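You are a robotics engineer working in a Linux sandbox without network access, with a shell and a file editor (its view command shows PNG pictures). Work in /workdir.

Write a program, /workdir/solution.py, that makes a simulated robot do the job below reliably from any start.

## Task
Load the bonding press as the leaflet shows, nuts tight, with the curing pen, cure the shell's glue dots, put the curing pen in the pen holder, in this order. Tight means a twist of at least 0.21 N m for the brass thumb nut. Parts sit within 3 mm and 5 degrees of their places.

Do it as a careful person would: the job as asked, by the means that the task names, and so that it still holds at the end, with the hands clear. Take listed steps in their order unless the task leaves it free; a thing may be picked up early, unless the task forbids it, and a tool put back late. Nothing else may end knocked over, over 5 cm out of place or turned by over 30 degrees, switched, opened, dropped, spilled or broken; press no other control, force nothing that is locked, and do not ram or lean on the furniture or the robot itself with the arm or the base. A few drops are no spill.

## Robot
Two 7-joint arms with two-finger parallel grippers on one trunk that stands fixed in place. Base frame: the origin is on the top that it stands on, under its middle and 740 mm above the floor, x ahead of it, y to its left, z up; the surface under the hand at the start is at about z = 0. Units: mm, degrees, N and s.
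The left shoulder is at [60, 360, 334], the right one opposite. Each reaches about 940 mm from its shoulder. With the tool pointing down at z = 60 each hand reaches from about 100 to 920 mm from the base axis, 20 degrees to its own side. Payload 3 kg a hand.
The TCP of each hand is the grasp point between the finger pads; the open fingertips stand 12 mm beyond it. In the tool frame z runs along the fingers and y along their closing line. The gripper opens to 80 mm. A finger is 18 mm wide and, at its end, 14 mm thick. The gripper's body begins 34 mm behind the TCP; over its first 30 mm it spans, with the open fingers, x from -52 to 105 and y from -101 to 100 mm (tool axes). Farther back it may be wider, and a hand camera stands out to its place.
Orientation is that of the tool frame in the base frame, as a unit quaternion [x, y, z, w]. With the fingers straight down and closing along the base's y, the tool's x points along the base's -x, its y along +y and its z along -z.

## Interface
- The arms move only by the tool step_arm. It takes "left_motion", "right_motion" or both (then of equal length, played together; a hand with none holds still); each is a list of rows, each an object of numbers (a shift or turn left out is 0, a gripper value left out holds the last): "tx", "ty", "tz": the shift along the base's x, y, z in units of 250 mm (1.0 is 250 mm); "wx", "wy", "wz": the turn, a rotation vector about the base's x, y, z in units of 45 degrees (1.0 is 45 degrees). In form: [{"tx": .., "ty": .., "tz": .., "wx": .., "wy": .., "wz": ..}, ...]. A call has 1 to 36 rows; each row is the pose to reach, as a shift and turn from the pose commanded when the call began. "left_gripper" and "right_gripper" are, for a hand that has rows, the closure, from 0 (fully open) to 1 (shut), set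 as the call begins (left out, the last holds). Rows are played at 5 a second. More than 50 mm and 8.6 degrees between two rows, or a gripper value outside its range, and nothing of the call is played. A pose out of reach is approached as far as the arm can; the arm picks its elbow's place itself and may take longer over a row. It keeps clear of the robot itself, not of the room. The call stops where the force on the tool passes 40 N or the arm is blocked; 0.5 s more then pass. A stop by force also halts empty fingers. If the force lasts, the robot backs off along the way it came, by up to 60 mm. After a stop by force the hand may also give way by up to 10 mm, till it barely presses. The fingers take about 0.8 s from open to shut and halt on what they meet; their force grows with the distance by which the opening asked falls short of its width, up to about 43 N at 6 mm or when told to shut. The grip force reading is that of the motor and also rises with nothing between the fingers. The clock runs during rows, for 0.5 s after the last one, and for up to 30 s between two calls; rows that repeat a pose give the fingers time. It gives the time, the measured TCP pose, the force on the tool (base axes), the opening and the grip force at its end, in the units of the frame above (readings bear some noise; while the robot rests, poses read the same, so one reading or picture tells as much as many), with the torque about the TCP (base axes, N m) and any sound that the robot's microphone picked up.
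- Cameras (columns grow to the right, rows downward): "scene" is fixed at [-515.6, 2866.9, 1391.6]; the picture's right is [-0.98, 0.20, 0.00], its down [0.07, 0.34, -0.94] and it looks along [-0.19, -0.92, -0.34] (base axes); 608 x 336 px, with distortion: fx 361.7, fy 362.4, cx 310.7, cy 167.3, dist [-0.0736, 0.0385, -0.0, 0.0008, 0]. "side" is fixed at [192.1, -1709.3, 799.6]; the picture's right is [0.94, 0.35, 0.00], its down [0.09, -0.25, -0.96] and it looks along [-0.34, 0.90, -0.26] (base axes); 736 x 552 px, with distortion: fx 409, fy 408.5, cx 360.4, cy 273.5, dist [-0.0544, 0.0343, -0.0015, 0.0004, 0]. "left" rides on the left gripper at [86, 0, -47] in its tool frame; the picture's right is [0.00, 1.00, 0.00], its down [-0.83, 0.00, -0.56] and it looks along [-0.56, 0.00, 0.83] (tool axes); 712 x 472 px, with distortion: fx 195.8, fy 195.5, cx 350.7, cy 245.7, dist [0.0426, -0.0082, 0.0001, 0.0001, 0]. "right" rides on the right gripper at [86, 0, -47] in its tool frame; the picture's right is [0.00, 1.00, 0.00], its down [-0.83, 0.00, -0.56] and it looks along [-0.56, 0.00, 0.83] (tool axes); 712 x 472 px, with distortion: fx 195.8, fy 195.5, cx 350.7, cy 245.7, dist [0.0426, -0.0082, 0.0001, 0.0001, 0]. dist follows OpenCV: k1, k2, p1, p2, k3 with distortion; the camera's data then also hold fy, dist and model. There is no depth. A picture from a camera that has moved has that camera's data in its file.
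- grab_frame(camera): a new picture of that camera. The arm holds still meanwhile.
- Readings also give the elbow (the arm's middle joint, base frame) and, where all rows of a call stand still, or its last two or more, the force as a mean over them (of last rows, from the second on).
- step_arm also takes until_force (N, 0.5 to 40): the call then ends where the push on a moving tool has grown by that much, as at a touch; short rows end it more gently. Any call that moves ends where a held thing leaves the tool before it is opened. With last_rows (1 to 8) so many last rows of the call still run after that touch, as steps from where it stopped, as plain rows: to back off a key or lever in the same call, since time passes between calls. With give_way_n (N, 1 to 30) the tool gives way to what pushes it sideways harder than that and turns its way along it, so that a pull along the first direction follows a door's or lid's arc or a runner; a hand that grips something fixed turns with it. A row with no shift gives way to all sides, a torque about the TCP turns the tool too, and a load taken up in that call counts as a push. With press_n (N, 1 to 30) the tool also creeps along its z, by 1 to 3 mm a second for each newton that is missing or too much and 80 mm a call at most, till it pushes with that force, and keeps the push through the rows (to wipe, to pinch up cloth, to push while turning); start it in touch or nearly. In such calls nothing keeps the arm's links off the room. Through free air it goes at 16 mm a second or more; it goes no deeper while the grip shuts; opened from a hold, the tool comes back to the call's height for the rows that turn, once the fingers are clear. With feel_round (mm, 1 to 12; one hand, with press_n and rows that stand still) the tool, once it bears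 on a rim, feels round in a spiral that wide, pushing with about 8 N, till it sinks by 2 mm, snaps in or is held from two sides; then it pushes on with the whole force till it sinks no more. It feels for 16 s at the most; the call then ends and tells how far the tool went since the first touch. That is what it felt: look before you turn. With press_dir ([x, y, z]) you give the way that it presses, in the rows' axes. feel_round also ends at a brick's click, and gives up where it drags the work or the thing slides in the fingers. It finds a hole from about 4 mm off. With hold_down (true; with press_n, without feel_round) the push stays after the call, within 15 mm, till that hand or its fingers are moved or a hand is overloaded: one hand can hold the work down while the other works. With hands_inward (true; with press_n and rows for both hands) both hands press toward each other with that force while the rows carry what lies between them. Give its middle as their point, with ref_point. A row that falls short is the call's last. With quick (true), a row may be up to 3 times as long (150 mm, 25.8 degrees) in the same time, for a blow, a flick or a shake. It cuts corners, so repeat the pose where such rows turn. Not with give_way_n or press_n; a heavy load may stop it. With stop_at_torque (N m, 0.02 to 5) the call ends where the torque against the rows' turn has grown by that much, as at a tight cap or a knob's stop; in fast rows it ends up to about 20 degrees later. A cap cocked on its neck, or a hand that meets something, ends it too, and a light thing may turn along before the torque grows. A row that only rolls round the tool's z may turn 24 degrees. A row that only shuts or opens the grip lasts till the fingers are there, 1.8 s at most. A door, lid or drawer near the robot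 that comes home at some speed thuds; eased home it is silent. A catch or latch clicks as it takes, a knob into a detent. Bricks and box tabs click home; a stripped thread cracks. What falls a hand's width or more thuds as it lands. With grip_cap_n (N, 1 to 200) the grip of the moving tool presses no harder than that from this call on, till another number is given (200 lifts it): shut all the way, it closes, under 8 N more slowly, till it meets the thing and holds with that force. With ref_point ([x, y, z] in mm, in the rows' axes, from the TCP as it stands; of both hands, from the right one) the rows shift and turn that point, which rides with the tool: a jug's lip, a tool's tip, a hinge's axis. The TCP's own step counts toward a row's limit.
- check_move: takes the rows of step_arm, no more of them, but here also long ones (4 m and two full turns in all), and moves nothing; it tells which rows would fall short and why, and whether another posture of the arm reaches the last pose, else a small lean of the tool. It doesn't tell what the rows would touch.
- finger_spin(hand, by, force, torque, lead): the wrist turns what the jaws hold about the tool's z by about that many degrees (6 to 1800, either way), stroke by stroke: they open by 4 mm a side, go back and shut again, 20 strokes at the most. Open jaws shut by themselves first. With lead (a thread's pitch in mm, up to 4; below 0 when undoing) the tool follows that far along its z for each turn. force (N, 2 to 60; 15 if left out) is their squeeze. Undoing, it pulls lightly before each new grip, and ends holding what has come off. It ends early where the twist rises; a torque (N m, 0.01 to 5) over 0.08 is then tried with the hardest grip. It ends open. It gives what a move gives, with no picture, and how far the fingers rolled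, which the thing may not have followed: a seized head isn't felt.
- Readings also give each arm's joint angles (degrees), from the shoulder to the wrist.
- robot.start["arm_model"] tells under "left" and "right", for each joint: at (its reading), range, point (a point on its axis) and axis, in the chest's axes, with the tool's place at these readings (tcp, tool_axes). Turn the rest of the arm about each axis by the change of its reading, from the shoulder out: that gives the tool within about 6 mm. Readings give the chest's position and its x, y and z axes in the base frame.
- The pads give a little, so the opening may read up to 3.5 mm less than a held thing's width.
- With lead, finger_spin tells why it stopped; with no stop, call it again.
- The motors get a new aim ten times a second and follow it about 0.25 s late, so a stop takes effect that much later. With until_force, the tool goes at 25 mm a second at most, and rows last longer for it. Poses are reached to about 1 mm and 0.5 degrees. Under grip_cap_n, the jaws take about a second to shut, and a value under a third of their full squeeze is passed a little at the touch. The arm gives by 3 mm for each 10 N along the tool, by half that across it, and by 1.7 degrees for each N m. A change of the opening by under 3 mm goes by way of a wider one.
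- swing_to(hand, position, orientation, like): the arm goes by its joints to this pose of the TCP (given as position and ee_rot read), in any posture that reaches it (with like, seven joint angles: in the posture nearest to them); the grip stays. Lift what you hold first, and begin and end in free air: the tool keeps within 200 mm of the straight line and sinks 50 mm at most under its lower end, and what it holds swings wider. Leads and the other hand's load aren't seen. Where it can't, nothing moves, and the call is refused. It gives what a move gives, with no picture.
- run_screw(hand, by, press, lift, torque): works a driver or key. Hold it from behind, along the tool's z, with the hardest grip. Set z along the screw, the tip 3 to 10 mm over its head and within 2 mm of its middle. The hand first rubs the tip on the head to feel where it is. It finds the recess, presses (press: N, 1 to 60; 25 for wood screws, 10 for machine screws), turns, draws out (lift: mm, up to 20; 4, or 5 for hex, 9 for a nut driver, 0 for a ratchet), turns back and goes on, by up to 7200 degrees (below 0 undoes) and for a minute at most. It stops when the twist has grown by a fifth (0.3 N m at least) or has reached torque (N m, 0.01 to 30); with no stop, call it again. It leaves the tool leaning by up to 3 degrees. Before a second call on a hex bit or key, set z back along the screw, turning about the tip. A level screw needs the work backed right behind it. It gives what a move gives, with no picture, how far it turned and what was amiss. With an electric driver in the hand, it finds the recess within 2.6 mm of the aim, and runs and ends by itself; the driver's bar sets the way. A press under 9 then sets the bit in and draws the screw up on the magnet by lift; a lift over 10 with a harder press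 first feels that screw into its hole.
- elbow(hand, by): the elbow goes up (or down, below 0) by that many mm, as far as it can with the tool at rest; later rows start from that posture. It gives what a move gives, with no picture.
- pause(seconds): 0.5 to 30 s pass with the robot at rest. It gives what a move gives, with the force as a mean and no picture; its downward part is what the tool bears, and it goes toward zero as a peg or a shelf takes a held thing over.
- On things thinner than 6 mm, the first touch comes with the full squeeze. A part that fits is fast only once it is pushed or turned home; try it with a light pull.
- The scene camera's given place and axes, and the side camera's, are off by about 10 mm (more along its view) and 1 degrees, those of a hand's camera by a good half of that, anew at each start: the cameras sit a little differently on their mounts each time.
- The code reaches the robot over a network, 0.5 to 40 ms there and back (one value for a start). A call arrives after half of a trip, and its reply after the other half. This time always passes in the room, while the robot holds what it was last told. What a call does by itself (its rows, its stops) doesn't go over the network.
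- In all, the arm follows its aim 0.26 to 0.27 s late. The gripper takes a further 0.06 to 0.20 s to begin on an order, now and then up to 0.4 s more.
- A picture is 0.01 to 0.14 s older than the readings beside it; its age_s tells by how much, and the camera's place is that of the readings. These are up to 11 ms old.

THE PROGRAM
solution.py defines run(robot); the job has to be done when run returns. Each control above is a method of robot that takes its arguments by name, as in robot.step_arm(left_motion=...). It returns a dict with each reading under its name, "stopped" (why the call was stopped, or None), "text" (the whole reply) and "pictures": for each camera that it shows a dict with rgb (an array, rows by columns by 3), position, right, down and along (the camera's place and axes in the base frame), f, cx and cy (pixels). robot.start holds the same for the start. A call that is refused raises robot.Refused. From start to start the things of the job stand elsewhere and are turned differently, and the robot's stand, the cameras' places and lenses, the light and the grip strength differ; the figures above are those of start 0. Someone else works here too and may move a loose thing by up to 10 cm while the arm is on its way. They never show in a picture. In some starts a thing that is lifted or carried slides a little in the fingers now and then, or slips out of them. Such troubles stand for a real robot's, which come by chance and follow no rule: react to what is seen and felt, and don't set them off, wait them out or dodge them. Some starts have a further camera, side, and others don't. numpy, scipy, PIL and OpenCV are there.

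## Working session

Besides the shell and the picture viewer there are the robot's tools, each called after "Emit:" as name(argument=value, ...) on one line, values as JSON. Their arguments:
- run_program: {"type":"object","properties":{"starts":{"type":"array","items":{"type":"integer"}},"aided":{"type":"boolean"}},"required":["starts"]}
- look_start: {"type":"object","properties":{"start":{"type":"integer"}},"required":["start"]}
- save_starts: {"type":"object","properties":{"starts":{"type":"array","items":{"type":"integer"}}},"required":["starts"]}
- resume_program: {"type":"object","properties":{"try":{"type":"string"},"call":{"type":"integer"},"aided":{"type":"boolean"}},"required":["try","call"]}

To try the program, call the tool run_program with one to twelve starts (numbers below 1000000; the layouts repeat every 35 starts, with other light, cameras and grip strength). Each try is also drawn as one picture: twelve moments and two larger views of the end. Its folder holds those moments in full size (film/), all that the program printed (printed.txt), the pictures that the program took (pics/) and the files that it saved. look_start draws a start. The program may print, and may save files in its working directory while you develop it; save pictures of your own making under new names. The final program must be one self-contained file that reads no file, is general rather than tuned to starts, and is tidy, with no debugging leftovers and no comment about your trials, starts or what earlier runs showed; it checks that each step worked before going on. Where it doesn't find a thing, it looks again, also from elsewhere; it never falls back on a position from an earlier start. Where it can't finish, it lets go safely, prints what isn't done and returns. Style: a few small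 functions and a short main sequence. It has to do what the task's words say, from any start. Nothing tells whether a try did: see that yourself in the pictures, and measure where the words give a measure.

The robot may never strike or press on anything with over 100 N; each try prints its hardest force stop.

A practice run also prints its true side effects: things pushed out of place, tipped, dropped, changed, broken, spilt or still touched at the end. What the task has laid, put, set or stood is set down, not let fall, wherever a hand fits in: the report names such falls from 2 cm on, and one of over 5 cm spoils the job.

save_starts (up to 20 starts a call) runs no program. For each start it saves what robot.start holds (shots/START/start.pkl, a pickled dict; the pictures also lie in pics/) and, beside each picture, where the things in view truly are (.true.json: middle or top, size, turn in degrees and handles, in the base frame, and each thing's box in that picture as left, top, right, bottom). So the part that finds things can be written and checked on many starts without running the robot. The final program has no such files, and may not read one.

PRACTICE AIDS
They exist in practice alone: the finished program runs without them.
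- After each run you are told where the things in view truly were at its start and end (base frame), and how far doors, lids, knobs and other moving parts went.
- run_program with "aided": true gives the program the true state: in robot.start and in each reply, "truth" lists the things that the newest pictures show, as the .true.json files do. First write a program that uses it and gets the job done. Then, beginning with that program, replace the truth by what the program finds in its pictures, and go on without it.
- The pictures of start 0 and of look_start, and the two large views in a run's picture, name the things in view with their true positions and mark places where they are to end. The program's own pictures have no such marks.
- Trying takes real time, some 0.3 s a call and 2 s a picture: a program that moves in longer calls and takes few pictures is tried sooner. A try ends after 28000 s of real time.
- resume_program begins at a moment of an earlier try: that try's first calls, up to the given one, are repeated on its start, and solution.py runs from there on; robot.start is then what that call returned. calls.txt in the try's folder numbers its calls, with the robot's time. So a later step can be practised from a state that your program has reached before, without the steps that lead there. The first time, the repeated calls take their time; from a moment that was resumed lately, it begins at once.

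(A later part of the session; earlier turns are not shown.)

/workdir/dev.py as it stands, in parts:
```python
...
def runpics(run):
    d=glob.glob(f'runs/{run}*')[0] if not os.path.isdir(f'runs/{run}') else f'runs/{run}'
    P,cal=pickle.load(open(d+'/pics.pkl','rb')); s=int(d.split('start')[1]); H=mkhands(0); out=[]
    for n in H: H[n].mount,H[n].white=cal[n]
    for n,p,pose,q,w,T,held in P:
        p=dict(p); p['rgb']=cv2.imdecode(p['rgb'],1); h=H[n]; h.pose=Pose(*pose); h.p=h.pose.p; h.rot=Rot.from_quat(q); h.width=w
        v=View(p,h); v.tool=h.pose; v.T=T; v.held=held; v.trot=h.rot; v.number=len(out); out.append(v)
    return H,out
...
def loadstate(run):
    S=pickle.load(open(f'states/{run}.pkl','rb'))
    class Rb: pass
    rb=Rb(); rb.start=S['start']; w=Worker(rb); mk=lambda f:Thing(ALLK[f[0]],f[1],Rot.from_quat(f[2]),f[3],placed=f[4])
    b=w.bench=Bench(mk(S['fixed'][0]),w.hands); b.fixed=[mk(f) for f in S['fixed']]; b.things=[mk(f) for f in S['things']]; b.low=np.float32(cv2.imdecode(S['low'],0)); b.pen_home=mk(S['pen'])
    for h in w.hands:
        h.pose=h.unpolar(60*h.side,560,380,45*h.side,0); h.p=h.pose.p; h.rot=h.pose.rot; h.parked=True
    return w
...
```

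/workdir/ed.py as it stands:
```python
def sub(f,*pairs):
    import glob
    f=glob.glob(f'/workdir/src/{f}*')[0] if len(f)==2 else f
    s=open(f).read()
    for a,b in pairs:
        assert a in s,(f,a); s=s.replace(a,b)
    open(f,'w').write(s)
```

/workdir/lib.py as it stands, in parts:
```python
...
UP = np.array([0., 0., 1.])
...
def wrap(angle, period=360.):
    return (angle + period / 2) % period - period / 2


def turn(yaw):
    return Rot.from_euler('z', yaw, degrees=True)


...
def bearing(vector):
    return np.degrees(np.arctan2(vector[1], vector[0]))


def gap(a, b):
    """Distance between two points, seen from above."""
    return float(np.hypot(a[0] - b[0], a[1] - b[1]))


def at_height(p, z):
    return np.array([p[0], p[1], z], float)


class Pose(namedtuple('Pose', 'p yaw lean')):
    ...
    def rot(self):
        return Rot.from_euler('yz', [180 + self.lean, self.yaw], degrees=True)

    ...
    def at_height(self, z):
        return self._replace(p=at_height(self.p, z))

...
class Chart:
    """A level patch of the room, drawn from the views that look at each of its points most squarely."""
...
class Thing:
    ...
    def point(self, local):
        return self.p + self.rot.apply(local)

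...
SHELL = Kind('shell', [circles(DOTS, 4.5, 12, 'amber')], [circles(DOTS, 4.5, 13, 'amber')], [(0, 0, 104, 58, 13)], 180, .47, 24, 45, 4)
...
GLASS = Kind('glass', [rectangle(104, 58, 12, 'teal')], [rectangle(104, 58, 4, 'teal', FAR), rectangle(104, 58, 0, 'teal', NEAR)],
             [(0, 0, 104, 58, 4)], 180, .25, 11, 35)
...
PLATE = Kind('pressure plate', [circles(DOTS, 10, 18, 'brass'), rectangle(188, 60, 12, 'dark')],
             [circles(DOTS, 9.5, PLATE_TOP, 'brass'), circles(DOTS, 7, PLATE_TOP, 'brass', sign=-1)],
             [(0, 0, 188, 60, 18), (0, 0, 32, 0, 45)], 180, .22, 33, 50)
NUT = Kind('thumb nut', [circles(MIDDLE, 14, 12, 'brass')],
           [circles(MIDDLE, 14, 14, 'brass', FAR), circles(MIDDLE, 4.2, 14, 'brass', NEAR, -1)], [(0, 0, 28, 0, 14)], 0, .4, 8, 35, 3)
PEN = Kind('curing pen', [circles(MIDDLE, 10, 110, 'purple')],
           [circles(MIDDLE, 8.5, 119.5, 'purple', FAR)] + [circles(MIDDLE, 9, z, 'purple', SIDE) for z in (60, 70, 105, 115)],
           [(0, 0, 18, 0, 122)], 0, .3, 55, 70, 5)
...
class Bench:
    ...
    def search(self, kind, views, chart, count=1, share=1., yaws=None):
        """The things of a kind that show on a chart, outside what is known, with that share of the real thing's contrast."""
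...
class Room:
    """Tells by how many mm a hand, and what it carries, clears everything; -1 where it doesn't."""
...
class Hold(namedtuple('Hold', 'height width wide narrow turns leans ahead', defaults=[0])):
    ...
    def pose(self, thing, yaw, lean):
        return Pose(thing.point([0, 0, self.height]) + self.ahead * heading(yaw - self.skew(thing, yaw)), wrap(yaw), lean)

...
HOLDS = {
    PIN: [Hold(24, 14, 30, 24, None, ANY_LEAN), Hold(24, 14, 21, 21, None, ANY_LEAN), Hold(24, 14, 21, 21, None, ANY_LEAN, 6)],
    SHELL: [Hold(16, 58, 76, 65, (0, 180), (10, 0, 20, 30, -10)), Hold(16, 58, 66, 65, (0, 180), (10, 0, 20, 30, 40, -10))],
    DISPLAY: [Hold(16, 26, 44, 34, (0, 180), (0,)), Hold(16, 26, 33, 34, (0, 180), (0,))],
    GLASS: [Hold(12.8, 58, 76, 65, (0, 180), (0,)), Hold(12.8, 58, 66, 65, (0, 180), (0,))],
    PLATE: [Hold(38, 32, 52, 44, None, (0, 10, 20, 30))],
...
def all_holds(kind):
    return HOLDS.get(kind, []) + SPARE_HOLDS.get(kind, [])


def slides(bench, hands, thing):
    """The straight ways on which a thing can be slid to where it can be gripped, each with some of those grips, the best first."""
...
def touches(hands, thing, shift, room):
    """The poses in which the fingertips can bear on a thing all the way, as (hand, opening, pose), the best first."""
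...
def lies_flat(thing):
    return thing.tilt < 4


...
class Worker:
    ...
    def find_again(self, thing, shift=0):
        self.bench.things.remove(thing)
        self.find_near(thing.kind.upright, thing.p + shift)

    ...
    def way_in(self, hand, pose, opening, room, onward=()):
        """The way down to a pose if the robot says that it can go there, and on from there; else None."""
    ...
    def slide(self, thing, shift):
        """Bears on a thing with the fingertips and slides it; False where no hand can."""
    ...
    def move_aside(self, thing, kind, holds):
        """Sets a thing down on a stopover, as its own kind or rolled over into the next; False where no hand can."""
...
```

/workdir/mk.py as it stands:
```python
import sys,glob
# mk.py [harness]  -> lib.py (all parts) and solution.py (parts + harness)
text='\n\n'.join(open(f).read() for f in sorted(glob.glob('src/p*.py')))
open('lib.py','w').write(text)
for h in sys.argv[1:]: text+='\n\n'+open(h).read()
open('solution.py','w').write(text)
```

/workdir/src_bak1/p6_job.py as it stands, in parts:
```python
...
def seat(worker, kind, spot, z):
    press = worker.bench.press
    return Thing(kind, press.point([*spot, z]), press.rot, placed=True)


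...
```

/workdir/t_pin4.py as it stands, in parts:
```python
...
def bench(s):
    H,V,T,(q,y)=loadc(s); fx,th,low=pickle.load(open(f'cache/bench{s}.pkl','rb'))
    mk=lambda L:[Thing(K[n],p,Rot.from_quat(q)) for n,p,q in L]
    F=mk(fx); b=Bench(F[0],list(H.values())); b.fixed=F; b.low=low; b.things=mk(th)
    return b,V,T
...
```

View /workdir/v/a.png

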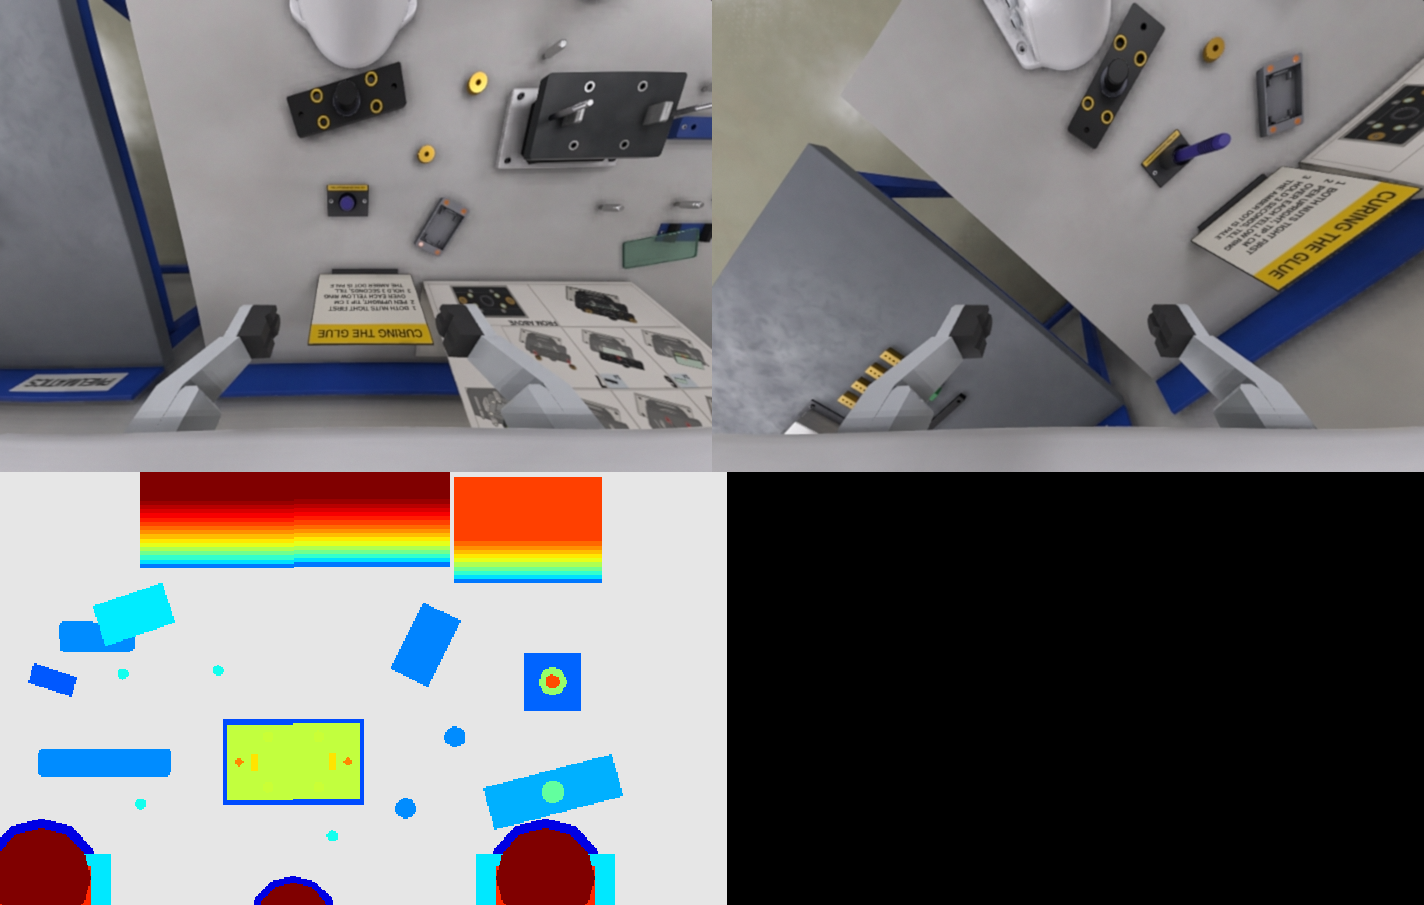

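```bash
cd /workdir && ./lg 046_start81 'load pressure' 200 | grep -v -- '-> \[\] ' | grep "slide\|KNOWN\|STOP\|-> \[[lr] " | head -30;  ./lg 053_start116 'load pressure' 230 | grep "slide\|KNOWN\|STOP\|-> \[[lr] " | tail -12
```

```text
  961   slide <plate [ 182.4 -371.     0. ] y104.3 s0.59 m0.58> [10.4 38.6  0. ]
 1001    STOP r (178.5,-335.6,34.7 y14 l55) F [0.7, 0.9, -0.5] 9 :  
 1033    ->  KNOWN pressure_plate<plate [ 182.8 -366.8    0. ] y103.8 s0.44 m0.36> TRUE ((183.0, -366.0, 23.0), -76.0, 0, (0.0, 45.0))
 1070   slide <plate [ 182.8 -366.8    0. ] y103.8 s0.44 m0.36> [18.1 67.6  0. ]
 1088    STOP r (179.4,-330.5,34.3 y22 l55) F [0.5, -0.5, 0.0] 9 :  
 1132    STOP l (212.6,-324.7,101.0 y-171 l-0) F [-0.8, 0.0, 0.0]  left hand out of reach, approached as far as the arm can: row 9 (row 9: the arm would meet the robot's body; short by 3.0 mm and 3.0 
 1132    ->  KNOWN pressure_plate<plate [ 188.9 -330.2    0. ] y98.6 s0.60 m0.00> TRUE ((189.0, -330.0, 23.0), -81.0, 0, (0.0, 45.0))
 1186   slide <plate [ 188.9 -330.2    0. ] y98.6 s0.60 m0.00> [20.  34.6  0. ]
 1211    STOP l (176.3,-259.0,32.7 y-134 l-20) F [-0.8, 0.6, 0.3] 9 :  
 1268    ->  KNOWN pressure_plate<plate [ 176.5 -393.7    0. ] y82.2 s0.93 m0.22> TRUE ((189.0, -304.0, 23.0), -98.0, 0, (0.0, 45.0))
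 1296     -> [r w44 (176.5,-393.7,38.0 y-38 l60)->(260.0,-540.2,38.0 y0 l60)] 
 1352      ->  KNOWN pressure_plate<plate [ 176.6 -393.6    0. ] y82.2 s0.93 m0.24> TRUE ((189.0, -304.0, 23.0), -98.0, 0, (0.0, 45.0))
 1375     -> [r w44 (176.6,-393.6,38.0 y-38 l60)->(260.0,-540.2,38.0 y0 l60)] 
 1381     STOP r (176.5,-392.1,63.6 y-38 l60) F [-0.4, -0.8, -0.2]  right hand out of reach, approached as far as the arm can: row 4 (row 4: the arm would meet the robot's body; short by 5.0 mm and 0.
 1394     STOP r (176.0,-393.0,38.6 y-38 l60) F [0.3, -0.3, -0.3]  right hand out of reach, approached as far as the arm can: row 1 (row 1: the arm would meet the robot's body; short by 4.0 mm and 0.0
 1395     STOP r (176.0,-393.0,38.5 y-38 l60) F [-0.4, -0.2, 0.2]  right hand out of reach, approached as far as the arm can: row 1 (row 1: the arm would meet the robot's body; short by 21.0 mm and 0.
 1459      ->  KNOWN pressure_plate<plate [ 176.9 -393.5    0. ] y82.5 s0.94 m0.23> TRUE ((189.0, -304.0, 23.0), -98.0, 0, (0.0, 45.0))
 1483   slide <plate [ 176.9 -393.5    0. ] y82.5 s0.94 m0.23> [ -0. -40.   0.]
 1513    STOP r (169.9,-472.9,15.5 y-30 l45) F [-0.4, -0.3, -0.7] 7 : the force on the tool passed its limit at 40 N (the readings are from after the stop) 
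 1549    ->  KNOWN pressure_plate<plate [ 176.8 -393.5    0. ] y82.3 s0.93 m0.23> TRUE ((189.0, -304.0, 23.0), -98.0, 0, (0.0, 45.0))
 1574   slide <plate [ 176.8 -393.5    0. ] y82.3 s0.93 m0.23> [ -0. -40.   0.]
 1642    ->  KNOWN pressure_plate<plate [ 176.6 -393.6    0. ] y82.3 s0.93 m0.23> TRUE ((189.0, -304.0, 23.0), -98.0, 0, (0.0, 45.0))
 1669   slide <plate [ 176.6 -393.6    0. ] y82.3 s0.93 m0.23> [ -0. -40.   0.]
 1752    ->  KNOWN pressure_plate<plate [ 176.8 -393.7    0. ] y82.3 s0.88 m0.23> TRUE ((189.0, -304.0, 23.0), -98.0, 0, (0.0, 45.0))
 1782   slide <plate [ 176.8 -393.7    0. ] y82.3 s0.88 m0.23> [ -0. -40.   0.]
 1859    ->  KNOWN pressure_plate<plate [ 188.9 -304.3    0. ] y82.3 s0.78 m0.56> TRUE ((189.0, -304.0, 23.0), -98.0, 0, (0.0, 45.0))
 1859     -> [l w44 (188.9,-304.3,38.0 y2 l50)->(480.0,479.8,38.0 y-80 l50)] 
 1916     STOP l (479.1,479.1,47.3 y-80 l50) F [-0.3, 0.4, -3.7] 2 :  
 1924     STOP l (479.6,480.4,46.0 y-80 l50) F [-0.2, -0.1, -4.3] 3 :  
 1932     STOP l (480.3,480.1,45.6 y-80 l50) F [0.4, 0.1, -3.0] 3 :  
 1127   slide <plate [ 209.6 -348.3    0. ] y20.8 s0.57 m0.41> [112.6  65.    0. ]
 1181    STOP l (278.4,-321.8,30.4 y-77 l0) F [-0.8, 0.0, 1.1] 10 :  
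 1186    STOP l (328.3,-293.2,12.5 y-76 l0) F [1.9, -0.4, 1.2] 21 : the force on the tool passed its limit at 40 N (the readings are from after the stop) 
 1243    ->  KNOWN pressure_plate<plate [ 209.8 -348.1    0. ] y20.6 s0.57 m0.41> TRUE ((210.0, -348.0, 23.0), 21.0, 0, (0.0, 45.0))
 1243   slide <plate [ 209.8 -348.1    0. ] y20.6 s0.57 m0.41> [112.6  65.    0. ]
 1292    STOP l (279.2,-320.6,30.2 y-77 l0) F [0.1, -0.8, 0.1] 10 :  
 1297    STOP l (330.1,-292.2,13.2 y-77 l-0) F [-0.3, -1.5, 0.9] 21 : the force on the tool passed its limit at 40 N (the readings are from after the stop) 
 1354    ->  KNOWN pressure_plate<plate [ 209.8 -347.9    0. ] y20.0 s0.58 m0.44> TRUE ((210.0, -348.0, 23.0), 20.0, 0, (0.0, 45.0))
 1394   slide <plate [ 209.8 -347.9    0. ] y20.0 s0.58 m0.44> [35.  60.6  0. ]
 1429    STOP l (280.9,-322.0,30.4 y-77 l0) F [-0.8, -0.4, 1.7] 10 :  
 1434    STOP l (310.4,-269.5,12.4 y-78 l-0) F [0.8, -0.8, 1.2] 20 : the force on the tool passed its limit at 40 N (the readings are from after the stop) 
 1491    ->  KNOWN pressure_plate<plate [ 210.1 -346.     0. ] y21.4 s0.57 m0.41> TRUE ((210.0, -346.0, 23.0), 21.0, 0, (0.0, 45.0))
```

```bash
cd /workdir && for f in $(grep -l "slide <plate" runs/*/log.txt); do echo $f $(grep -c "slide <plate" $f) $(grep -m1 "slide <plate" $f | cut -c1-120); done; grep -h "slide:\|FAIL" runs/04[2-9]*/printed.txt runs/050*/printed.txt 2>/dev/null | cut -c1-160 | tail -40
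```

```text
runs/029_start11/log.txt 1 474 slide <plate [ 182.4 -371. 0. ] y104.5 s0.55 m0.48> [ 105. -181.9 0. ]
runs/036_start33/log.txt 1 18 slide <plate [ 182.3 -370.8 0. ] y104.5 s0.50 m0.00> [ 10.4 -38.6 0. ]
runs/046_start81/log.txt 7 961 slide <plate [ 182.4 -371. 0. ] y104.3 s0.59 m0.58> [10.4 38.6 0. ]
runs/046_start88/log.txt 3 1608 slide <plate [ 230.2 -254.5 0. ] y21.4 s0.75 m0.25> [34.6 20. 0. ]
runs/053_start116/log.txt 8 490 slide <plate [ 181.4 -370.5 0. ] y104.5 s0.49 m0.54> [10.4 38.6 0. ]
4 no:display FAIL <display [  8.6 240.1   0. ] y61.5 s0.70 m0.00> 36 50s
21 out:shell no:display FAIL <display [168.4 240.8   0. ] y156.7 s0.57 m0.00> slide:glass70 out:glass out:nut 78 84s
4 no:display FAIL <display [  8.6 240.1   0. ] y61.5 s0.70 m0.00> 356 273s
21 out:shell slide:display130 out:display slide:glass70 out:glass out:nut 87 143s
4 no:display no:display no:display no:display no:display no:display no:display no:display FAIL <display [  8.6 240.1   0. ] y61.5 s0.70 m0.00> 2055 1451s
21 out:shell slide:display130 out:display slide:glass70 out:glass out:nut 81 83s
4 no:display no:display FAIL <display [  8.6 240.1   0. ] y61.5 s0.70 m0.00> 545 425s
21 out:shell slide:display130 out:display slide:glass70 out:glass out:nut 81 84s
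```

```bash
cd /workdir && cat > t_sl.py <<'E'
from dev import *
w=loadstate(11); b=w.bench
b.things=[t for t in b.things if t.kind in (PLATE,NUT,PEN)]
pl=[t for t in b.things if t.kind is PLATE][0]; room=Room(b,[pl])
t0=time.time(); S=slides(b,w.hands,pl); print(time.time()-t0,len(S))
for shift,ways in S[:40]:
    T=list(islice(touches(w.hands,pl,shift,room),200))
    from collections import Counter
    c=Counter((h.name[0],int(round(pl.rot.inv().apply(p.p+12*p.rot.apply(UP)-pl.p)[0]/37))) for h,o,p in T)
    print(shift[:2].round(),round(float(ways[0][0])),ways[0][1].name,round(ways[0][3].lean),dict(c))
E
timeout 560 python -u t_sl.py
```

```text
12.819692134857178 38
[-10.  39.] 19 right 60 {('r', 1): 14, ('r', 2): 16, ('r', -2): 18, ('l', 1): 29, ('l', 2): 47, ('l', -1): 4, ('l', 3): 41, ('r', -3): 7, ('r', -1): 1, ('r', 3): 7, ('r', 0): 2, ('l', 0): 13, ('l', -2): 1}
[ 0. 40.] 19 right 60 {('r', 1): 13, ('r', 2): 16, ('r', -2): 21, ('l', 1): 28, ('l', 2): 49, ('r', -3): 9, ('l', -1): 5, ('l', 3): 39, ('r', -1): 1, ('r', 3): 5, ('r', 0): 2, ('l', 0): 11, ('l', -2): 1}
[10. 39.] 19 right 60 {('r', 1): 14, ('r', 2): 16, ('r', -2): 23, ('l', 1): 28, ('l', 2): 47, ('l', -1): 5, ('l', 3): 39, ('r', 3): 6, ('r', -1): 2, ('l', 0): 10, ('r', -3): 9, ('l', -2): 1}
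[35. 61.] 15 right 50 {('r', 1): 14, ('r', 2): 14, ('l', 2): 58, ('l', -1): 8, ('l', 3): 37, ('r', -2): 6, ('r', 3): 4, ('l', 1): 37, ('l', 0): 18, ('r', -3): 3, ('r', 0): 1}
[20. 35.] 22 right 60 {('r', 1): 14, ('r', -2): 28, ('r', 2): 18, ('l', 2): 43, ('l', -1): 7, ('l', 3): 37, ('r', 3): 6, ('r', -1): 3, ('l', 1): 26, ('l', 0): 8, ('r', -3): 10}
[28. 28.] 22 right 60 {('r', 1): 10, ('r', -2): 37, ('r', 2): 17, ('l', 2): 43, ('l', -1): 3, ('l', 3): 37, ('r', 3): 8, ('r', -1): 5, ('l', 1): 24, ('l', 0): 6, ('r', -3): 10}
[18. 68.] 16 right 50 {('r', 1): 15, ('r', 2): 12, ('l', 1): 39, ('l', 2): 55, ('l', -1): 14, ('l', 3): 30, ('r', -2): 4, ('r', 3): 3, ('l', 0): 24, ('r', -3): 3, ('r', 0): 1}
[ 10. -39.] 22 right 50 {('r', -2): 63, ('r', 2): 11, ('r', -1): 15, ('l', 2): 31, ('r', 1): 3, ('r', -3): 21, ('r', 3): 9, ('l', 1): 18, ('l', 3): 22, ('l', 0): 7}
[ 20. -35.] 23 right 60 {('r', -2): 63, ('r', 2): 13, ('r', -1): 15, ('l', 2): 27, ('r', 1): 3, ('r', -3): 21, ('l', 3): 26, ('r', 3): 10, ('l', 1): 17, ('l', 0): 5}
[ 0. 70.] 17 right 50 {('r', 1): 13, ('r', 2): 11, ('r', -2): 4, ('l', 1): 37, ('l', 2): 60, ('l', -1): 8, ('l', 3): 28, ('r', 3): 2, ('r', 0): 3, ('l', 0): 28, ('l', -2): 2, ('r', -3): 4}
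[ 28. -28.] 23 right 60 {('r', -2): 63, ('r', 2): 13, ('r', -1): 15, ('l', 2): 26, ('r', -3): 21, ('l', 3): 30, ('r', 1): 2, ('r', 3): 11, ('l', 1): 15, ('l', 0): 4}
[49. 49.] 18 left 20 {('r', 1): 10, ('r', 2): 18, ('r', -2): 15, ('l', 2): 55, ('l', 3): 48, ('r', 3): 7, ('l', 1): 32, ('l', 0): 8, ('r', -3): 3, ('r', -1): 1, ('l', -1): 3}
[ 18. -68.] 18 right 50 {('r', -2): 69, ('r', 2): 4, ('r', -1): 19, ('l', 2): 25, ('r', -3): 22, ('r', 3): 7, ('l', 1): 15, ('l', 0): 1, ('l', 3): 25}
[50. 87.] 12 right 40 {('r', 1): 7, ('r', 2): 5, ('l', 2): 63, ('l', 3): 18, ('l', 1): 51, ('l', 0): 42, ('l', -1): 12, ('r', 0): 1, ('l', -2): 1}
[ 35. -61.] 18 right 50 {('r', -2): 68, ('r', 2): 4, ('r', -1): 19, ('l', 2): 27, ('r', -3): 22, ('r', 3): 7, ('l', 3): 40, ('l', 1): 12, ('l', 0): 1}
[ 26. -97.] 12 right 40 {('r', -2): 69, ('r', -1): 19, ('r', -3): 22, ('l', 2): 13, ('r', 3): 4, ('l', 1): 3, ('l', 3): 15}
[ 49. -49.] 19 right 50 {('r', -2): 68, ('r', 2): 2, ('r', -1): 17, ('r', -3): 21, ('l', 2): 30, ('l', 3): 43, ('l', 1): 12, ('l', 0): 1, ('r', 3): 5, ('r', 1): 1}
[ 35. -20.] 25 right 60 {('r', -2): 63, ('r', 2): 10, ('r', -1): 13, ('l', 2): 29, ('r', -3): 21, ('l', 3): 35, ('r', 1): 3, ('r', 3): 11, ('l', 1): 12, ('l', 0): 3}
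[ 50. -87.] 14 right 40 {('r', -2): 69, ('r', -1): 18, ('r', -3): 22, ('l', 2): 10, ('l', 3): 24, ('l', 1): 2}
[61. 35.] 20 left 20 {('r', 1): 8, ('r', -2): 30, ('r', 2): 14, ('l', 2): 52, ('l', 3): 54, ('r', 3): 11, ('l', 1): 21, ('r', -3): 5, ('r', -1): 1, ('l', 0): 1, ('l', -1): 3}
[-18.  68.] 20 right 60 {('r', 1): 13, ('r', 2): 11, ('r', -2): 3, ('l', 1): 45, ('l', 2): 51, ('l', -1): 6, ('l', 3): 36, ('r', 3): 3, ('r', 0): 2, ('l', 0): 26, ('r', -3): 3, ('l', -2): 1}
[ 71. -71.] 15 right 40 {('r', -2): 69, ('r', -1): 17, ('r', -3): 22, ('l', 2): 12, ('l', 1): 4, ('l', 3): 31, ('r', 3): 1}
[70.  0.] 21 left 10 {('r', -2): 52, ('r', 2): 5, ('r', -1): 6, ('r', -3): 15, ('l', 2): 38, ('l', 3): 56, ('r', 1): 7, ('r', 3): 9, ('l', 1): 6, ('l', 0): 6}
[  0. 100.] 15 left 40 {('r', 1): 7, ('l', 1): 47, ('r', 2): 2, ('l', 2): 42, ('l', -1): 24, ('r', 0): 2, ('l', 0): 59, ('l', 3): 14, ('r', -3): 1, ('l', -2): 2}
[26. 97.] 16 left 40 {('r', 1): 7, ('l', 1): 48, ('r', 2): 2, ('l', 2): 50, ('l', -1): 23, ('l', 0): 58, ('l', 3): 9, ('r', -2): 1, ('r', 0): 1, ('l', -2): 1}
[35. 20.] 28 left 40 {('r', 1): 8, ('r', -2): 42, ('r', 2): 15, ('l', 2): 42, ('r', -3): 13, ('l', 3): 37, ('r', 3): 10, ('r', -1): 5, ('l', 1): 23, ('l', -1): 2, ('l', 0): 3}
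[68. 18.] 23 left 10 {('r', -2): 42, ('r', 2): 9, ('l', 2): 39, ('r', 1): 5, ('l', 3): 59, ('r', 3): 13, ('l', 1): 13, ('r', -3): 9, ('r', -1): 2, ('l', -1): 5, ('l', 0): 4}
[-26.  97.] 17 left 40 {('r', 1): 8, ('l', 1): 53, ('r', 2): 2, ('l', 2): 36, ('l', -1): 8, ('r', 0): 2, ('l', 0): 34, ('l', 3): 24, ('l', -2): 1}
[  34. -126.] 11 right 40 {('r', -2): 69, ('r', -1): 19, ('r', -3): 22, ('l', 2): 1, ('l', 3): 8}
[ 61. -35.] 24 right 60 {('r', -2): 66, ('r', 2): 3, ('r', -1): 16, ('r', -3): 21, ('l', 2): 33, ('l', 3): 46, ('r', 3): 6, ('l', 1): 8, ('r', 1): 1}
[ 68. -18.] 24 right 60 {('r', -2): 60, ('r', 2): 5, ('r', -1): 11, ('r', -3): 21, ('l', 2): 35, ('l', 3): 51, ('r', 1): 4, ('r', 3): 5, ('l', 1): 5, ('l', 0): 3}
[  65. -113.] 13 right 40 {('r', -2): 69, ('r', -1): 19, ('r', -3): 22, ('l', 2): 1, ('l', 3): 7}
[ 87. -50.] 19 right 50 {('r', -2): 66, ('r', -1): 16, ('r', -3): 22, ('l', 2): 16, ('r', 2): 1, ('l', 3): 28, ('r', 3): 1, ('l', 1): 3}
[ 39. -10.] 32 left 30 {('r', -2): 60, ('r', 2): 13, ('r', -1): 12, ('l', 2): 30, ('r', -3): 21, ('l', -1): 1, ('l', 3): 35, ('r', 1): 3, ('r', 3): 10, ('l', 1): 13, ('l', 0): 2}
[ 92. -92.] 14 right 40 {('r', -2): 69, ('r', -1): 17, ('r', -3): 22, ('l', 3): 8}
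[  80. -139.] 12 right 40 {('r', -2): 69, ('r', -1): 18, ('r', -3): 22, ('l', 3): 2}
[39. 10.] 42 left 10 {('r', -2): 49, ('r', 2): 14, ('l', 2): 41, ('r', -3): 16, ('r', 1): 6, ('l', 3): 36, ('r', 3): 10, ('r', -1): 7, ('l', 1): 17, ('l', 0): 3, ('l', -1): 1}
[40.  0.] 45 left 0 {('r', -2): 54, ('r', 2): 11, ('r', -1): 9, ('l', 2): 35, ('r', -3): 20, ('l', -1): 1, ('l', 3): 36, ('r', 1): 5, ('r', 3): 11, ('l', 1): 15, ('l', 0): 3}
```

```bash
cd /workdir && python - <<'E'
from ed import sub
sub('p4',
("""    spots = {PLATE: [(x, 0) for x in (35, -35, 75, -75)], SHELL""","""    spots = {PLATE: [(x * np.sign(local[0] or 1), 0) for x in (35, 75)],  # pushed from behind, it would swing round
             SHELL"""),
("""                options.append((length + 5 * ways[0][0]""","""                options.append((abs(length - 120 * (thing.kind is PLATE)) + 5 * ways[0][0]"""))
sub('p5',
("""        self.ways = {} ""","""        self.slid = []  # from where, and on what bearing, things were slid
        self.ways = {} """),
("""                self.bench.things.append(seat)
                return
""","""                self.bench.things.append(seat)
                return
            if kind is GLASS:  # it may lean on the pins, too far off for that fit
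                thing = max([thing, *self.bench.search(kind, views, Chart(seat.p, (30, 30), 2), yaws=[seat.yaw])], key=merit)
"""),
("""        if self.move_aside(thing, kind, all_holds(kind)):
            return True
        if kind.solids[0][4] < 20:  # nothing that would topple
            room = Room(self.bench, [thing])
            for share, (shift, ways) in product((1, .5), slides(self.bench, self.hands, thing)[:40]):
                if any(self.way_in(hand, pose, hold.wide, room) for _, hand, hold, pose in ways) and self.slide(thing, share * shift):
                    self.find_again(thing, .7 * share * shift)
                    return True
        return False
""","""        if self.move_aside(thing, kind, all_holds(kind)) or self.slide_out(thing):
            return True
        if kind is GLASS and not lies_flat(thing) and thing.tilt < 15:  # gripped as if it lay level with its lower edge
            lower = min(thing.point([0, y, 0])[2] for y in (29, -29))
            thing.p, thing.rot, thing.checked = at_height(thing.p, lower), turn(thing.yaw), True
            return self.move_aside(thing, kind, HOLDS[kind])
        return False
"""),
("""    def bring_out(self, thing):
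""","""    def slide_out(self, thing):
        \"\"\"Slides a thing that can't topple to where it can be gripped, on a way not yet tried; False where no hand can.\"\"\"
        room = Room(self.bench, [thing])
        options = slides(self.bench, self.hands, thing) if thing.kind.solids[0][4] < 20 else []
        tried = [way for p, way in self.slid if gap(p, thing.p) < 8]
        options = sorted(options, key=lambda option: sum(abs(wrap(bearing(option[0]) - way)) < 40 for way in tried))
        for share, (shift, ways) in product((1, .5), options[:40]):
            if any(self.way_in(hand, pose, hold.wide, room) for _, hand, hold, pose in ways) and self.slide(thing, share * shift):
                self.slid.append((thing.p, bearing(shift)))
                self.find_again(thing, .7 * share * shift)
                return True
        return False

    def bring_out(self, thing):
"""))
E
grep -B12 -A6 "passed its limit" runs/053_start115/log.txt | grep -v "search\|-> \[\] " | cut -c1-200; ./lg 053_start117 'cure' 200 | grep -v -- '-> \[\] \| red \|is_pale' | sed -n 1,80p
```

```text
  329  take [l w30 (530.2,323.2,24.0 y-30 l-20)->(238.6,86.0,78.0 y-150 l-20)]
  335   recheck <pin [530.2 323.2   0. ] s0.79 m0.89> #43
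  335    ->  <pin [530.6 324.    0. ] s0.79 m0.89>TRUE[532.0, 324.0, 16.0] y7.0 t0 z[0.0, 31.0]
  349   ->  width 12.8 force 36.9
  354  lower left <pin [238.6  86.   54. ]>
  354   check_hold left
  354    ->  #44 w12.8 held [ 8.1 -0.  22.4] centre [239.1  85.5 108.4] TRUE[238.0, 85.0, 108.0] y-113.0 t0 z[93.0, 124.0]
  360   STOP l (238.3,85.5,86.7 y-150 l-20) F [0.6, 0.4, -0.3] 5 :  
  360   check_hold left
  360    ->  #45 w12.8 held [ 8.1 -0.  22.4] centre [238.2  85.4  78.4] TRUE[237.0, 85.0, 78.0] y-113.0 t0 z[63.0, 94.0]
  362   check_hold left
  362    ->  #46 w12.8 held [ 8.1 -0.  22.4] centre [238.9  85.9  77.6] TRUE[238.0, 85.0, 78.0] y-113.0 t0 z[62.0, 93.0]
  366   STOP l (240.1,86.6,78.7 y-150 l-20) F [-0.4, 0.4, 1.4] 6 : the force on the tool passed its limit at 40 N (the readings are from after the stop) 
  366   -> True (240.1,86.6,78.7 y-150 l-20) F[-0.4, 0.4, 1.4]
  370  measure_at <pin [238.6  86.   54. ]> [#47]
  370   -> <pin [238.7  85.2  54. ] s0.94 m0.00> off [ 0.1 -0.9  0. ] TRUE[239.0, 86.0, 70.0] y-114.0 t0 z[54.0, 85.0]
  370 load shell
  370  choose <shell [225.8 199.5   0. ] y175.9 s0.66 m0.66> [<shell [275.1  50.   64. ] y90.0>] [ ]
  370  swap_for <shell [225.8 199.5   0. ] y175.9 s0.66 m0.66> <shell [275.1  50.   64. ] y90.0>
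--
  565     -> [<shell [209.7 218.    0. ] y71.8 s0.41 m0.62> <shell [205.2 204.7   0. ] y71.6 s0.24 m0.35>] 
  565    dark_patches shell [#60 #61 #62]
  565     -> [<shell [212.6 275.8   0. ] y0.0>] 
  589    STOP r (292.3,80.2,119.9 y30 l24) F [-1.9, 0.6, 0.8] 8 : the force on the tool passed its limit at 58 N (the readings are from after the stop) 
  599     -> [<shell [209.7 218.3   0. ] y71.4 s0.32 m0.59>] 
  599    ->  KNOWN upturned_shell<shell [209.7 218.3   0. ] y71.4 s0.32 m0.59> TRUE 
  599   -> True 
 1331 cure
 1331  load curing pen
 1354   -> False 
 1359   -> False 
 1365   -> False 
 1373   -> False 
 1373  choose <pen [ 340.  -220.4    6. ] s0.76 m0.00> [<pen [206.4 194.9 108.7]>] []
 1382   -> [r w40 (340.0,-220.4,117.0 y70 l10)->(206.4,194.9,219.7 y30 l10)] 
 1388    ->  <pen [ 340.1 -220.5    6. ] s0.76 m0.00>TRUE[340.0, -220.0, 67.0] y-90.0 t0 z[6.0, 128.0]
 1403   ->  width 17.4 force 31.4
 1406  SOUND heard: thud, thud
 1406  STOP r (228.6,159.1,280.5 y33 l10) F [-0.7, 0.2, 0.5] 17 : the held thing left the tool 
 1406  !! cure the curing pen slipped out of the fingers
 1408 find_near curing pen [228.6 159.1 280.5]
 1415   -> [<pen [336.6 105.    0. ] s0.19 m0.56>] 
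 1415  dark_patches curing pen [#114 #115 #116]
 1415   -> [<pen [388.6  19.1   0. ]>] 
 1428   -> [<pen [414.9  48.5   0. ] y59.6 s0.49 m0.53>] 
 1428  ->  KNOWN fallen_pen<pen [414.9  48.5   0. ] y59.6 s0.49 m0.53> TRUE ((415.0, 49.0, 9.0), -30.0, 90, (-2.0, 19.0))
 1428 cure
 1428  load curing pen
 1428   choose <pen [414.9  48.5   0. ] y59.6 s0.49 m0.53> [<pen [ 340.  -220.4    6. ] s0.76 m0.00>] [ ]
 1428   swap_for <pen [414.9  48.5   0. ] y59.6 s0.49 m0.53> <pen [ 340.  -220.4    6. ] s0.76 m0.00>
 1428   bring_out <pen [414.9  48.5   0. ] y59.6 s0.49 m0.53>
 1428    move_aside <pen [414.9  48.5   0. ] y59.6 s0.49 m0.53> fallen pen [    ]
 1428     choose <pen [414.9  48.5   0. ] y59.6 s0.49 m0.53> [] [    ]
 1428     -> False 
 1428    slide <pen [414.9  48.5   0. ] y59.6 s0.49 m0.53> [ -65.  -112.6    0. ]
 1441      ->  <pen [415.   48.6   0. ] y59.2 s0.49 m0.53>TRUE[415.0, 49.0, 9.0] y-30.0 t90 z[-2.0, 19.0]
 1447     STOP r (414.1,48.9,30.0 y7 l0) F [0.5, 0.5, -0.3] 9 :  
 1456     -> True 
 1456    find_near curing pen [369.5 -30.2   0. ]
 1468      -> [<pen [349.2 -64.    0. ] y59.8 s0.64 m0.59>] 
 1468     dark_patches curing pen [#122 #123 #124]
 1468      -> [<pen [375.5 -24.2   0. ]>] 
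 1487      -> [<pen [349.5 -63.7   0. ] y59.5 s0.49 m0.72>] 
 1487     ->  KNOWN fallen_pen<pen [349.5 -63.7   0. ] y59.5 s0.49 m0.72> TRUE ((349.0, -63.0, 9.0), -30.0, 90, (-2.0, 19.0))
 1487    -> True 
 1487   choose <pen [349.5 -63.7   0. ] y59.5 s0.49 m0.72> [<pen [ 340.  -220.4    6. ] s0.76 m0.00>] [ ]
 1487   swap_for <pen [349.5 -63.7   0. ] y59.5 s0.49 m0.72> <pen [ 340.  -220.4    6. ] s0.76 m0.00>
 1487   bring_out <pen [349.5 -63.7   0. ] y59.5 s0.49 m0.72>
 1487    move_aside <pen [349.5 -63.7   0. ] y59.5 s0.49 m0.72> fallen pen [    ]
 1487     choose <pen [349.5 -63.7   0. ] y59.5 s0.49 m0.72> [<pen [ 390.  -390.1    0. ] y-30.0>] [    ]
 1487      -> [r w30 (349.5,-63.7,16.2 y60 l0)->(390.0,-390.1,16.2 y-30 l-0)] 
 1509       ->  <pen [349.5 -63.5   0. ] y59.6 s0.49 m0.72>TRUE[349.0, -63.0, 9.0] y-30.0 t90 z[-2.0, 19.0]
 1522      ->  width 16.9 force 30.7
 1526       ->  #129 w16.9 held [-0.1 -0.  16.3] centre [ 387.7 -389.2   38.9] TRUE[349.0, -63.0, 9.0] y-30.0 t90 z[-2.0, 19.0]
 1532      STOP r (391.2,-390.0,16.3 y-30 l0) F [-0.7, -0.9, 1.5] 6 :  
 1532      -> True (391.2,-390.0,16.3 y-30 l0) F[-0.7, -0.9, 1.5]
 1536     -> True 
 1536    -> True 
 1536   choose <pen [ 390.  -390.1    0. ] y-30.0> [<pen [ 340.  -220.4    6. ] s0.76 m0.00>] [ ]
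 1536    -> [r w36 (429.0,-412.6,16.5 y-30 l45)->(346.5,-224.1,112.0 y150 l-45)] 
 1538     ->  <pen [ 391.2 -390.5    0. ] y-29.9>TRUE[392.0, -391.0, 9.0] y-120.0 t90 z[-2.0, 19.0]
 1552    ->  width 17.2 force 30.7
 1556   STOP r (399.1,-302.1,165.4 y67 l-3) F [0.5, 0.3, 0.5] 19 : the held thing left the tool 
 1556   !! load the fallen pen slipped out of the fingers
 1556  !! cure the fallen pen slipped out of the fingers
 1557 find_near curing pen [ 399.1 -302.1  165.4]
 1568   -> [<pen [ 382.9 -349.2    0. ] y40.5 s0.63 m0.46>] 
 1568  dark_patches curing pen [#131 #132 #133]
 1568   -> [<pen [ 421.1 -314.1    0. ]>] 
 1588   -> [<pen [ 382.9 -349.1    0. ] y40.6 s0.48 m0.66>] 
 1588  ->  KNOWN fallen_pen<pen [ 382.9 -349.1    0. ] y40.6 s0.48 m0.66> TRUE ((383.0, -349.0, 9.0), -49.0, 90, (-2.0, 21.0))
 1588 cure
 1588  load curing pen
 1588   choose <pen [ 382.9 -349.1    0. ] y40.6 s0.48 m0.66> [<pen [ 340.  -220.4    6. ] s0.76 m0.00>] [ ]
 1588   swap_for <pen [ 382.9 -349.1    0. ] y40.6 s0.48 m0.66> <pen [ 340.  -220.4    6. ] s0.76 m0.00>
 1588   bring_out <pen [ 382.9 -349.1    0. ] y40.6 s0.48 m0.66>
 1588    move_aside <pen [ 382.9 -349.1    0. ] y40.6 s0.48 m0.66> fallen pen [    ]
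 1588     choose <pen [ 382.9 -349.1    0. ] y40.6 s0.48 m0.66> [<pen [ 390.  -390.1    0. ] y-30.0>] [    ]
 1588      -> [r w30 (382.9,-349.1,16.2 y41 l0)->(390.0,-390.1,16.2 y-30 l-0)] 
 1604       ->  <pen [ 383.2 -348.9    0. ] y40.6 s0.48 m0.66>TRUE[383.0, -349.0, 9.0] y-49.0 t90 z[-2.0, 21.0]
 1618      ->  width 16.8 force 31.4
 1622       ->  #138 w16.8 held [ 0.1  0.  15.7] centre [ 388.5 -390.5   38.9] TRUE[383.0, -349.0, 9.0] y-49.0 t90 z[-2.0, 21.0]
 1628      STOP r (390.2,-389.6,15.8 y-30 l-0) F [0.0, 0.2, -0.5] 6 :  
 1628      -> True (390.2,-389.6,15.8 y-30 l-0) F[0.0, 0.2, -0.5]
 1631     -> True 
 1631    -> True 
 1631   choose <pen [ 390.  -390.1    0. ] y-30.0> [<pen [ 340.  -220.4    6. ] s0.76 m0.00>] [ ]
```

```bash
cd /workdir && python mk.py h_log.py; ./lg 053_start115 'load shell' 200 | grep -v -- '-> \[\] ' | sed -n 1,60p; python -u - <<'E'
from dev import *
H,V=runpics('053_start115')
for v in V[58:69]: print(v.number,v.hand.name,v.pose.p.round(),round(v.pose.yaw),round(v.pose.lean))
E
```

```text
  370 load shell
  370  choose <shell [225.8 199.5   0. ] y175.9 s0.66 m0.66> [<shell [275.1  50.   64. ] y90.0>] [ ]
  370  swap_for <shell [225.8 199.5   0. ] y175.9 s0.66 m0.66> <shell [275.1  50.   64. ] y90.0>
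  370  bring_out <shell [225.8 199.5   0. ] y175.9 s0.66 m0.66>
  370   move_aside <shell [225.8 199.5   0. ] y175.9 s0.66 m0.66> shell [    ]
  370    choose <shell [225.8 199.5   0. ] y175.9 s0.66 m0.66> [<shell [ 510. -490.    0.] y30.0>] [    ]
  385     -> [r w66 (200.9,201.3,16.0 y176 l10)->(531.7,-477.5,16.0 y30 l10)] 
  396      ->  <shell [225.8 199.8   0. ] y175.9 s0.66 m0.66>TRUE[226.0, 200.0, 7.0] y-4.0 t0 z[0.0, 13.0]
  410     ->  width 57.2 force 37.0
  412    STOP r (272.8,88.4,159.8 y165 l10) F [-0.4, 0.2, 0.2] 8 : the held thing left the tool 
  412    !! move_aside the shell slipped out of the fingers
  412   !! bring_out the shell slipped out of the fingers
  412  !! load the shell slipped out of the fingers
  413 find_near shell [272.8  88.4 159.8]
  425   -> <shell [273.4  55.5  64. ] y70.8 s0.00 m0.00> off [-1.7  5.4  0. ] TRUE[190.0, 250.0, 7.0] y-109.0 t180 z[0.0, 13.0]
  438   -> [<shell [190.4 250.    0. ] y71.1 s0.38 m0.35> <shell [239.6 255.9   0. ] y5.3 s0.28 m0.23>] 
  438  dark_patches shell [#52 #53 #54]
  438   -> [<shell [196.8 196.4   0. ] y0.0>] 
  492   -> [<shell [190.6 250.    0. ] y71.4 s0.28 m0.59>] 
  492  ->  KNOWN upturned_shell<shell [190.6 250.    0. ] y71.4 s0.28 m0.59> TRUE ((190.0, 250.0, 7.0), -109.0, 180, (0.0, 13.0))
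  492 load shell
  492  swap_for <shell [190.6 250.    0. ] y71.4 s0.28 m0.59> <shell [275.1  50.   64. ] y90.0>
  492  bring_out <shell [190.6 250.    0. ] y71.4 s0.28 m0.59>
  492   move_aside <shell [190.6 250.    0. ] y71.4 s0.28 m0.59> shell on its end []
  492    choose <shell [190.6 250.    0. ] y71.4 s0.28 m0.59> [] []
  492    -> False 
  492   move_aside <shell [190.6 250.    0. ] y71.4 s0.28 m0.59> upturned shell [     ]
  492    choose <shell [190.6 250.    0. ] y71.4 s0.28 m0.59> [<shell [ 440. -480.    0.] y150.0>] [     ]
  492    -> False 
  492   slide <shell [190.6 250.    0. ] y71.4 s0.28 m0.59> [ 20.  -34.6   0. ]
  527     ->  <shell [190.6 250.    0. ] y71.4 s0.28 m0.59>TRUE[190.0, 250.0, 7.0] y-109.0 t180 z[0.0, 13.0]
  532    STOP r (187.1,252.7,27.7 y162 l-20) F [0.8, -0.7, -0.1] 10 :  
  537    -> True 
  537   find_near shell [204.6 225.8   0. ]
  565     -> [<shell [209.7 218.    0. ] y71.8 s0.41 m0.62> <shell [205.2 204.7   0. ] y71.6 s0.24 m0.35>] 
  565    dark_patches shell [#60 #61 #62]
  565     -> [<shell [212.6 275.8   0. ] y0.0>] 
  589    STOP r (292.3,80.2,119.9 y30 l24) F [-1.9, 0.6, 0.8] 8 : the force on the tool passed its limit at 58 N (the readings are from after the stop) 
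  599     -> [<shell [209.7 218.3   0. ] y71.4 s0.32 m0.59>] 
  599    ->  KNOWN upturned_shell<shell [209.7 218.3   0. ] y71.4 s0.32 m0.59> TRUE 
  599   -> True 
  599  swap_for <shell [209.7 218.3   0. ] y71.4 s0.32 m0.59> <shell [275.1  50.   64. ] y90.0>
  599  bring_out <shell [209.7 218.3   0. ] y71.4 s0.32 m0.59>
  599   move_aside <shell [209.7 218.3   0. ] y71.4 s0.32 m0.59> shell on its end []
  599    choose <shell [209.7 218.3   0. ] y71.4 s0.32 m0.59> [] []
  599    -> False 
  599   move_aside <shell [209.7 218.3   0. ] y71.4 s0.32 m0.59> upturned shell [     ]
  599    choose <shell [209.7 218.3   0. ] y71.4 s0.32 m0.59> [<shell [ 440. -480.    0.] y150.0>] [     ]
  599     -> [r w76 (209.7,218.3,16.0 y-109 l10)->(440.0,-480.0,16.0 y-30 l10)] 
  620      ->  <shell [209.4 217.8   0. ] y71.3 s0.32 m0.59>
  634     ->  width 57.2 force 36.4
  649      ->  #67 w57.2 held [-2.1 -0.  16.9] centre [ 442.6 -483.1   34. ] 
  655     STOP r (439.3,-480.3,21.0 y-30 l10) F [-0.3, 0.1, 0.2] 4 :  
  655      ->  #67 w57.2 held [-2.1 -0.  16.9] centre [ 438.7 -479.9   10.5] 
  657      ->  #67 w57.2 held [-2.1 -0.  16.9] centre [ 439.6 -479.6   10.4] 
  657     -> True (440.3,-480.0,20.9 y-30 l10) F[-3.0, 0.5, 9.5]
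  661    -> True 
  661   -> True 
  661  swap_for <shell [ 440. -480.    0.] y150.0> <shell [275.1  50.   64. ] y90.0>
  661  bring_out <shell [ 440. -480.    0.] y150.0>
58 right [210. 255.  62.] 13 0
59 right [208. 243. 124.] -199 -20
60 left [287. 148. 191.] -43 25
61 left [311. 261. 190.] 17 25
62 left [180. 116. 191.] -103 25
63 left [291. 250.  72.] 21 25
64 right [292.  80. 120.] 30 24
65 right [200. 236.  64.] -245 0
66 right [210. 238.  61.] -269 0
67 right [207. 208. 113.] -109 10
68 right [ 472. -498.  117.] -30 45
```

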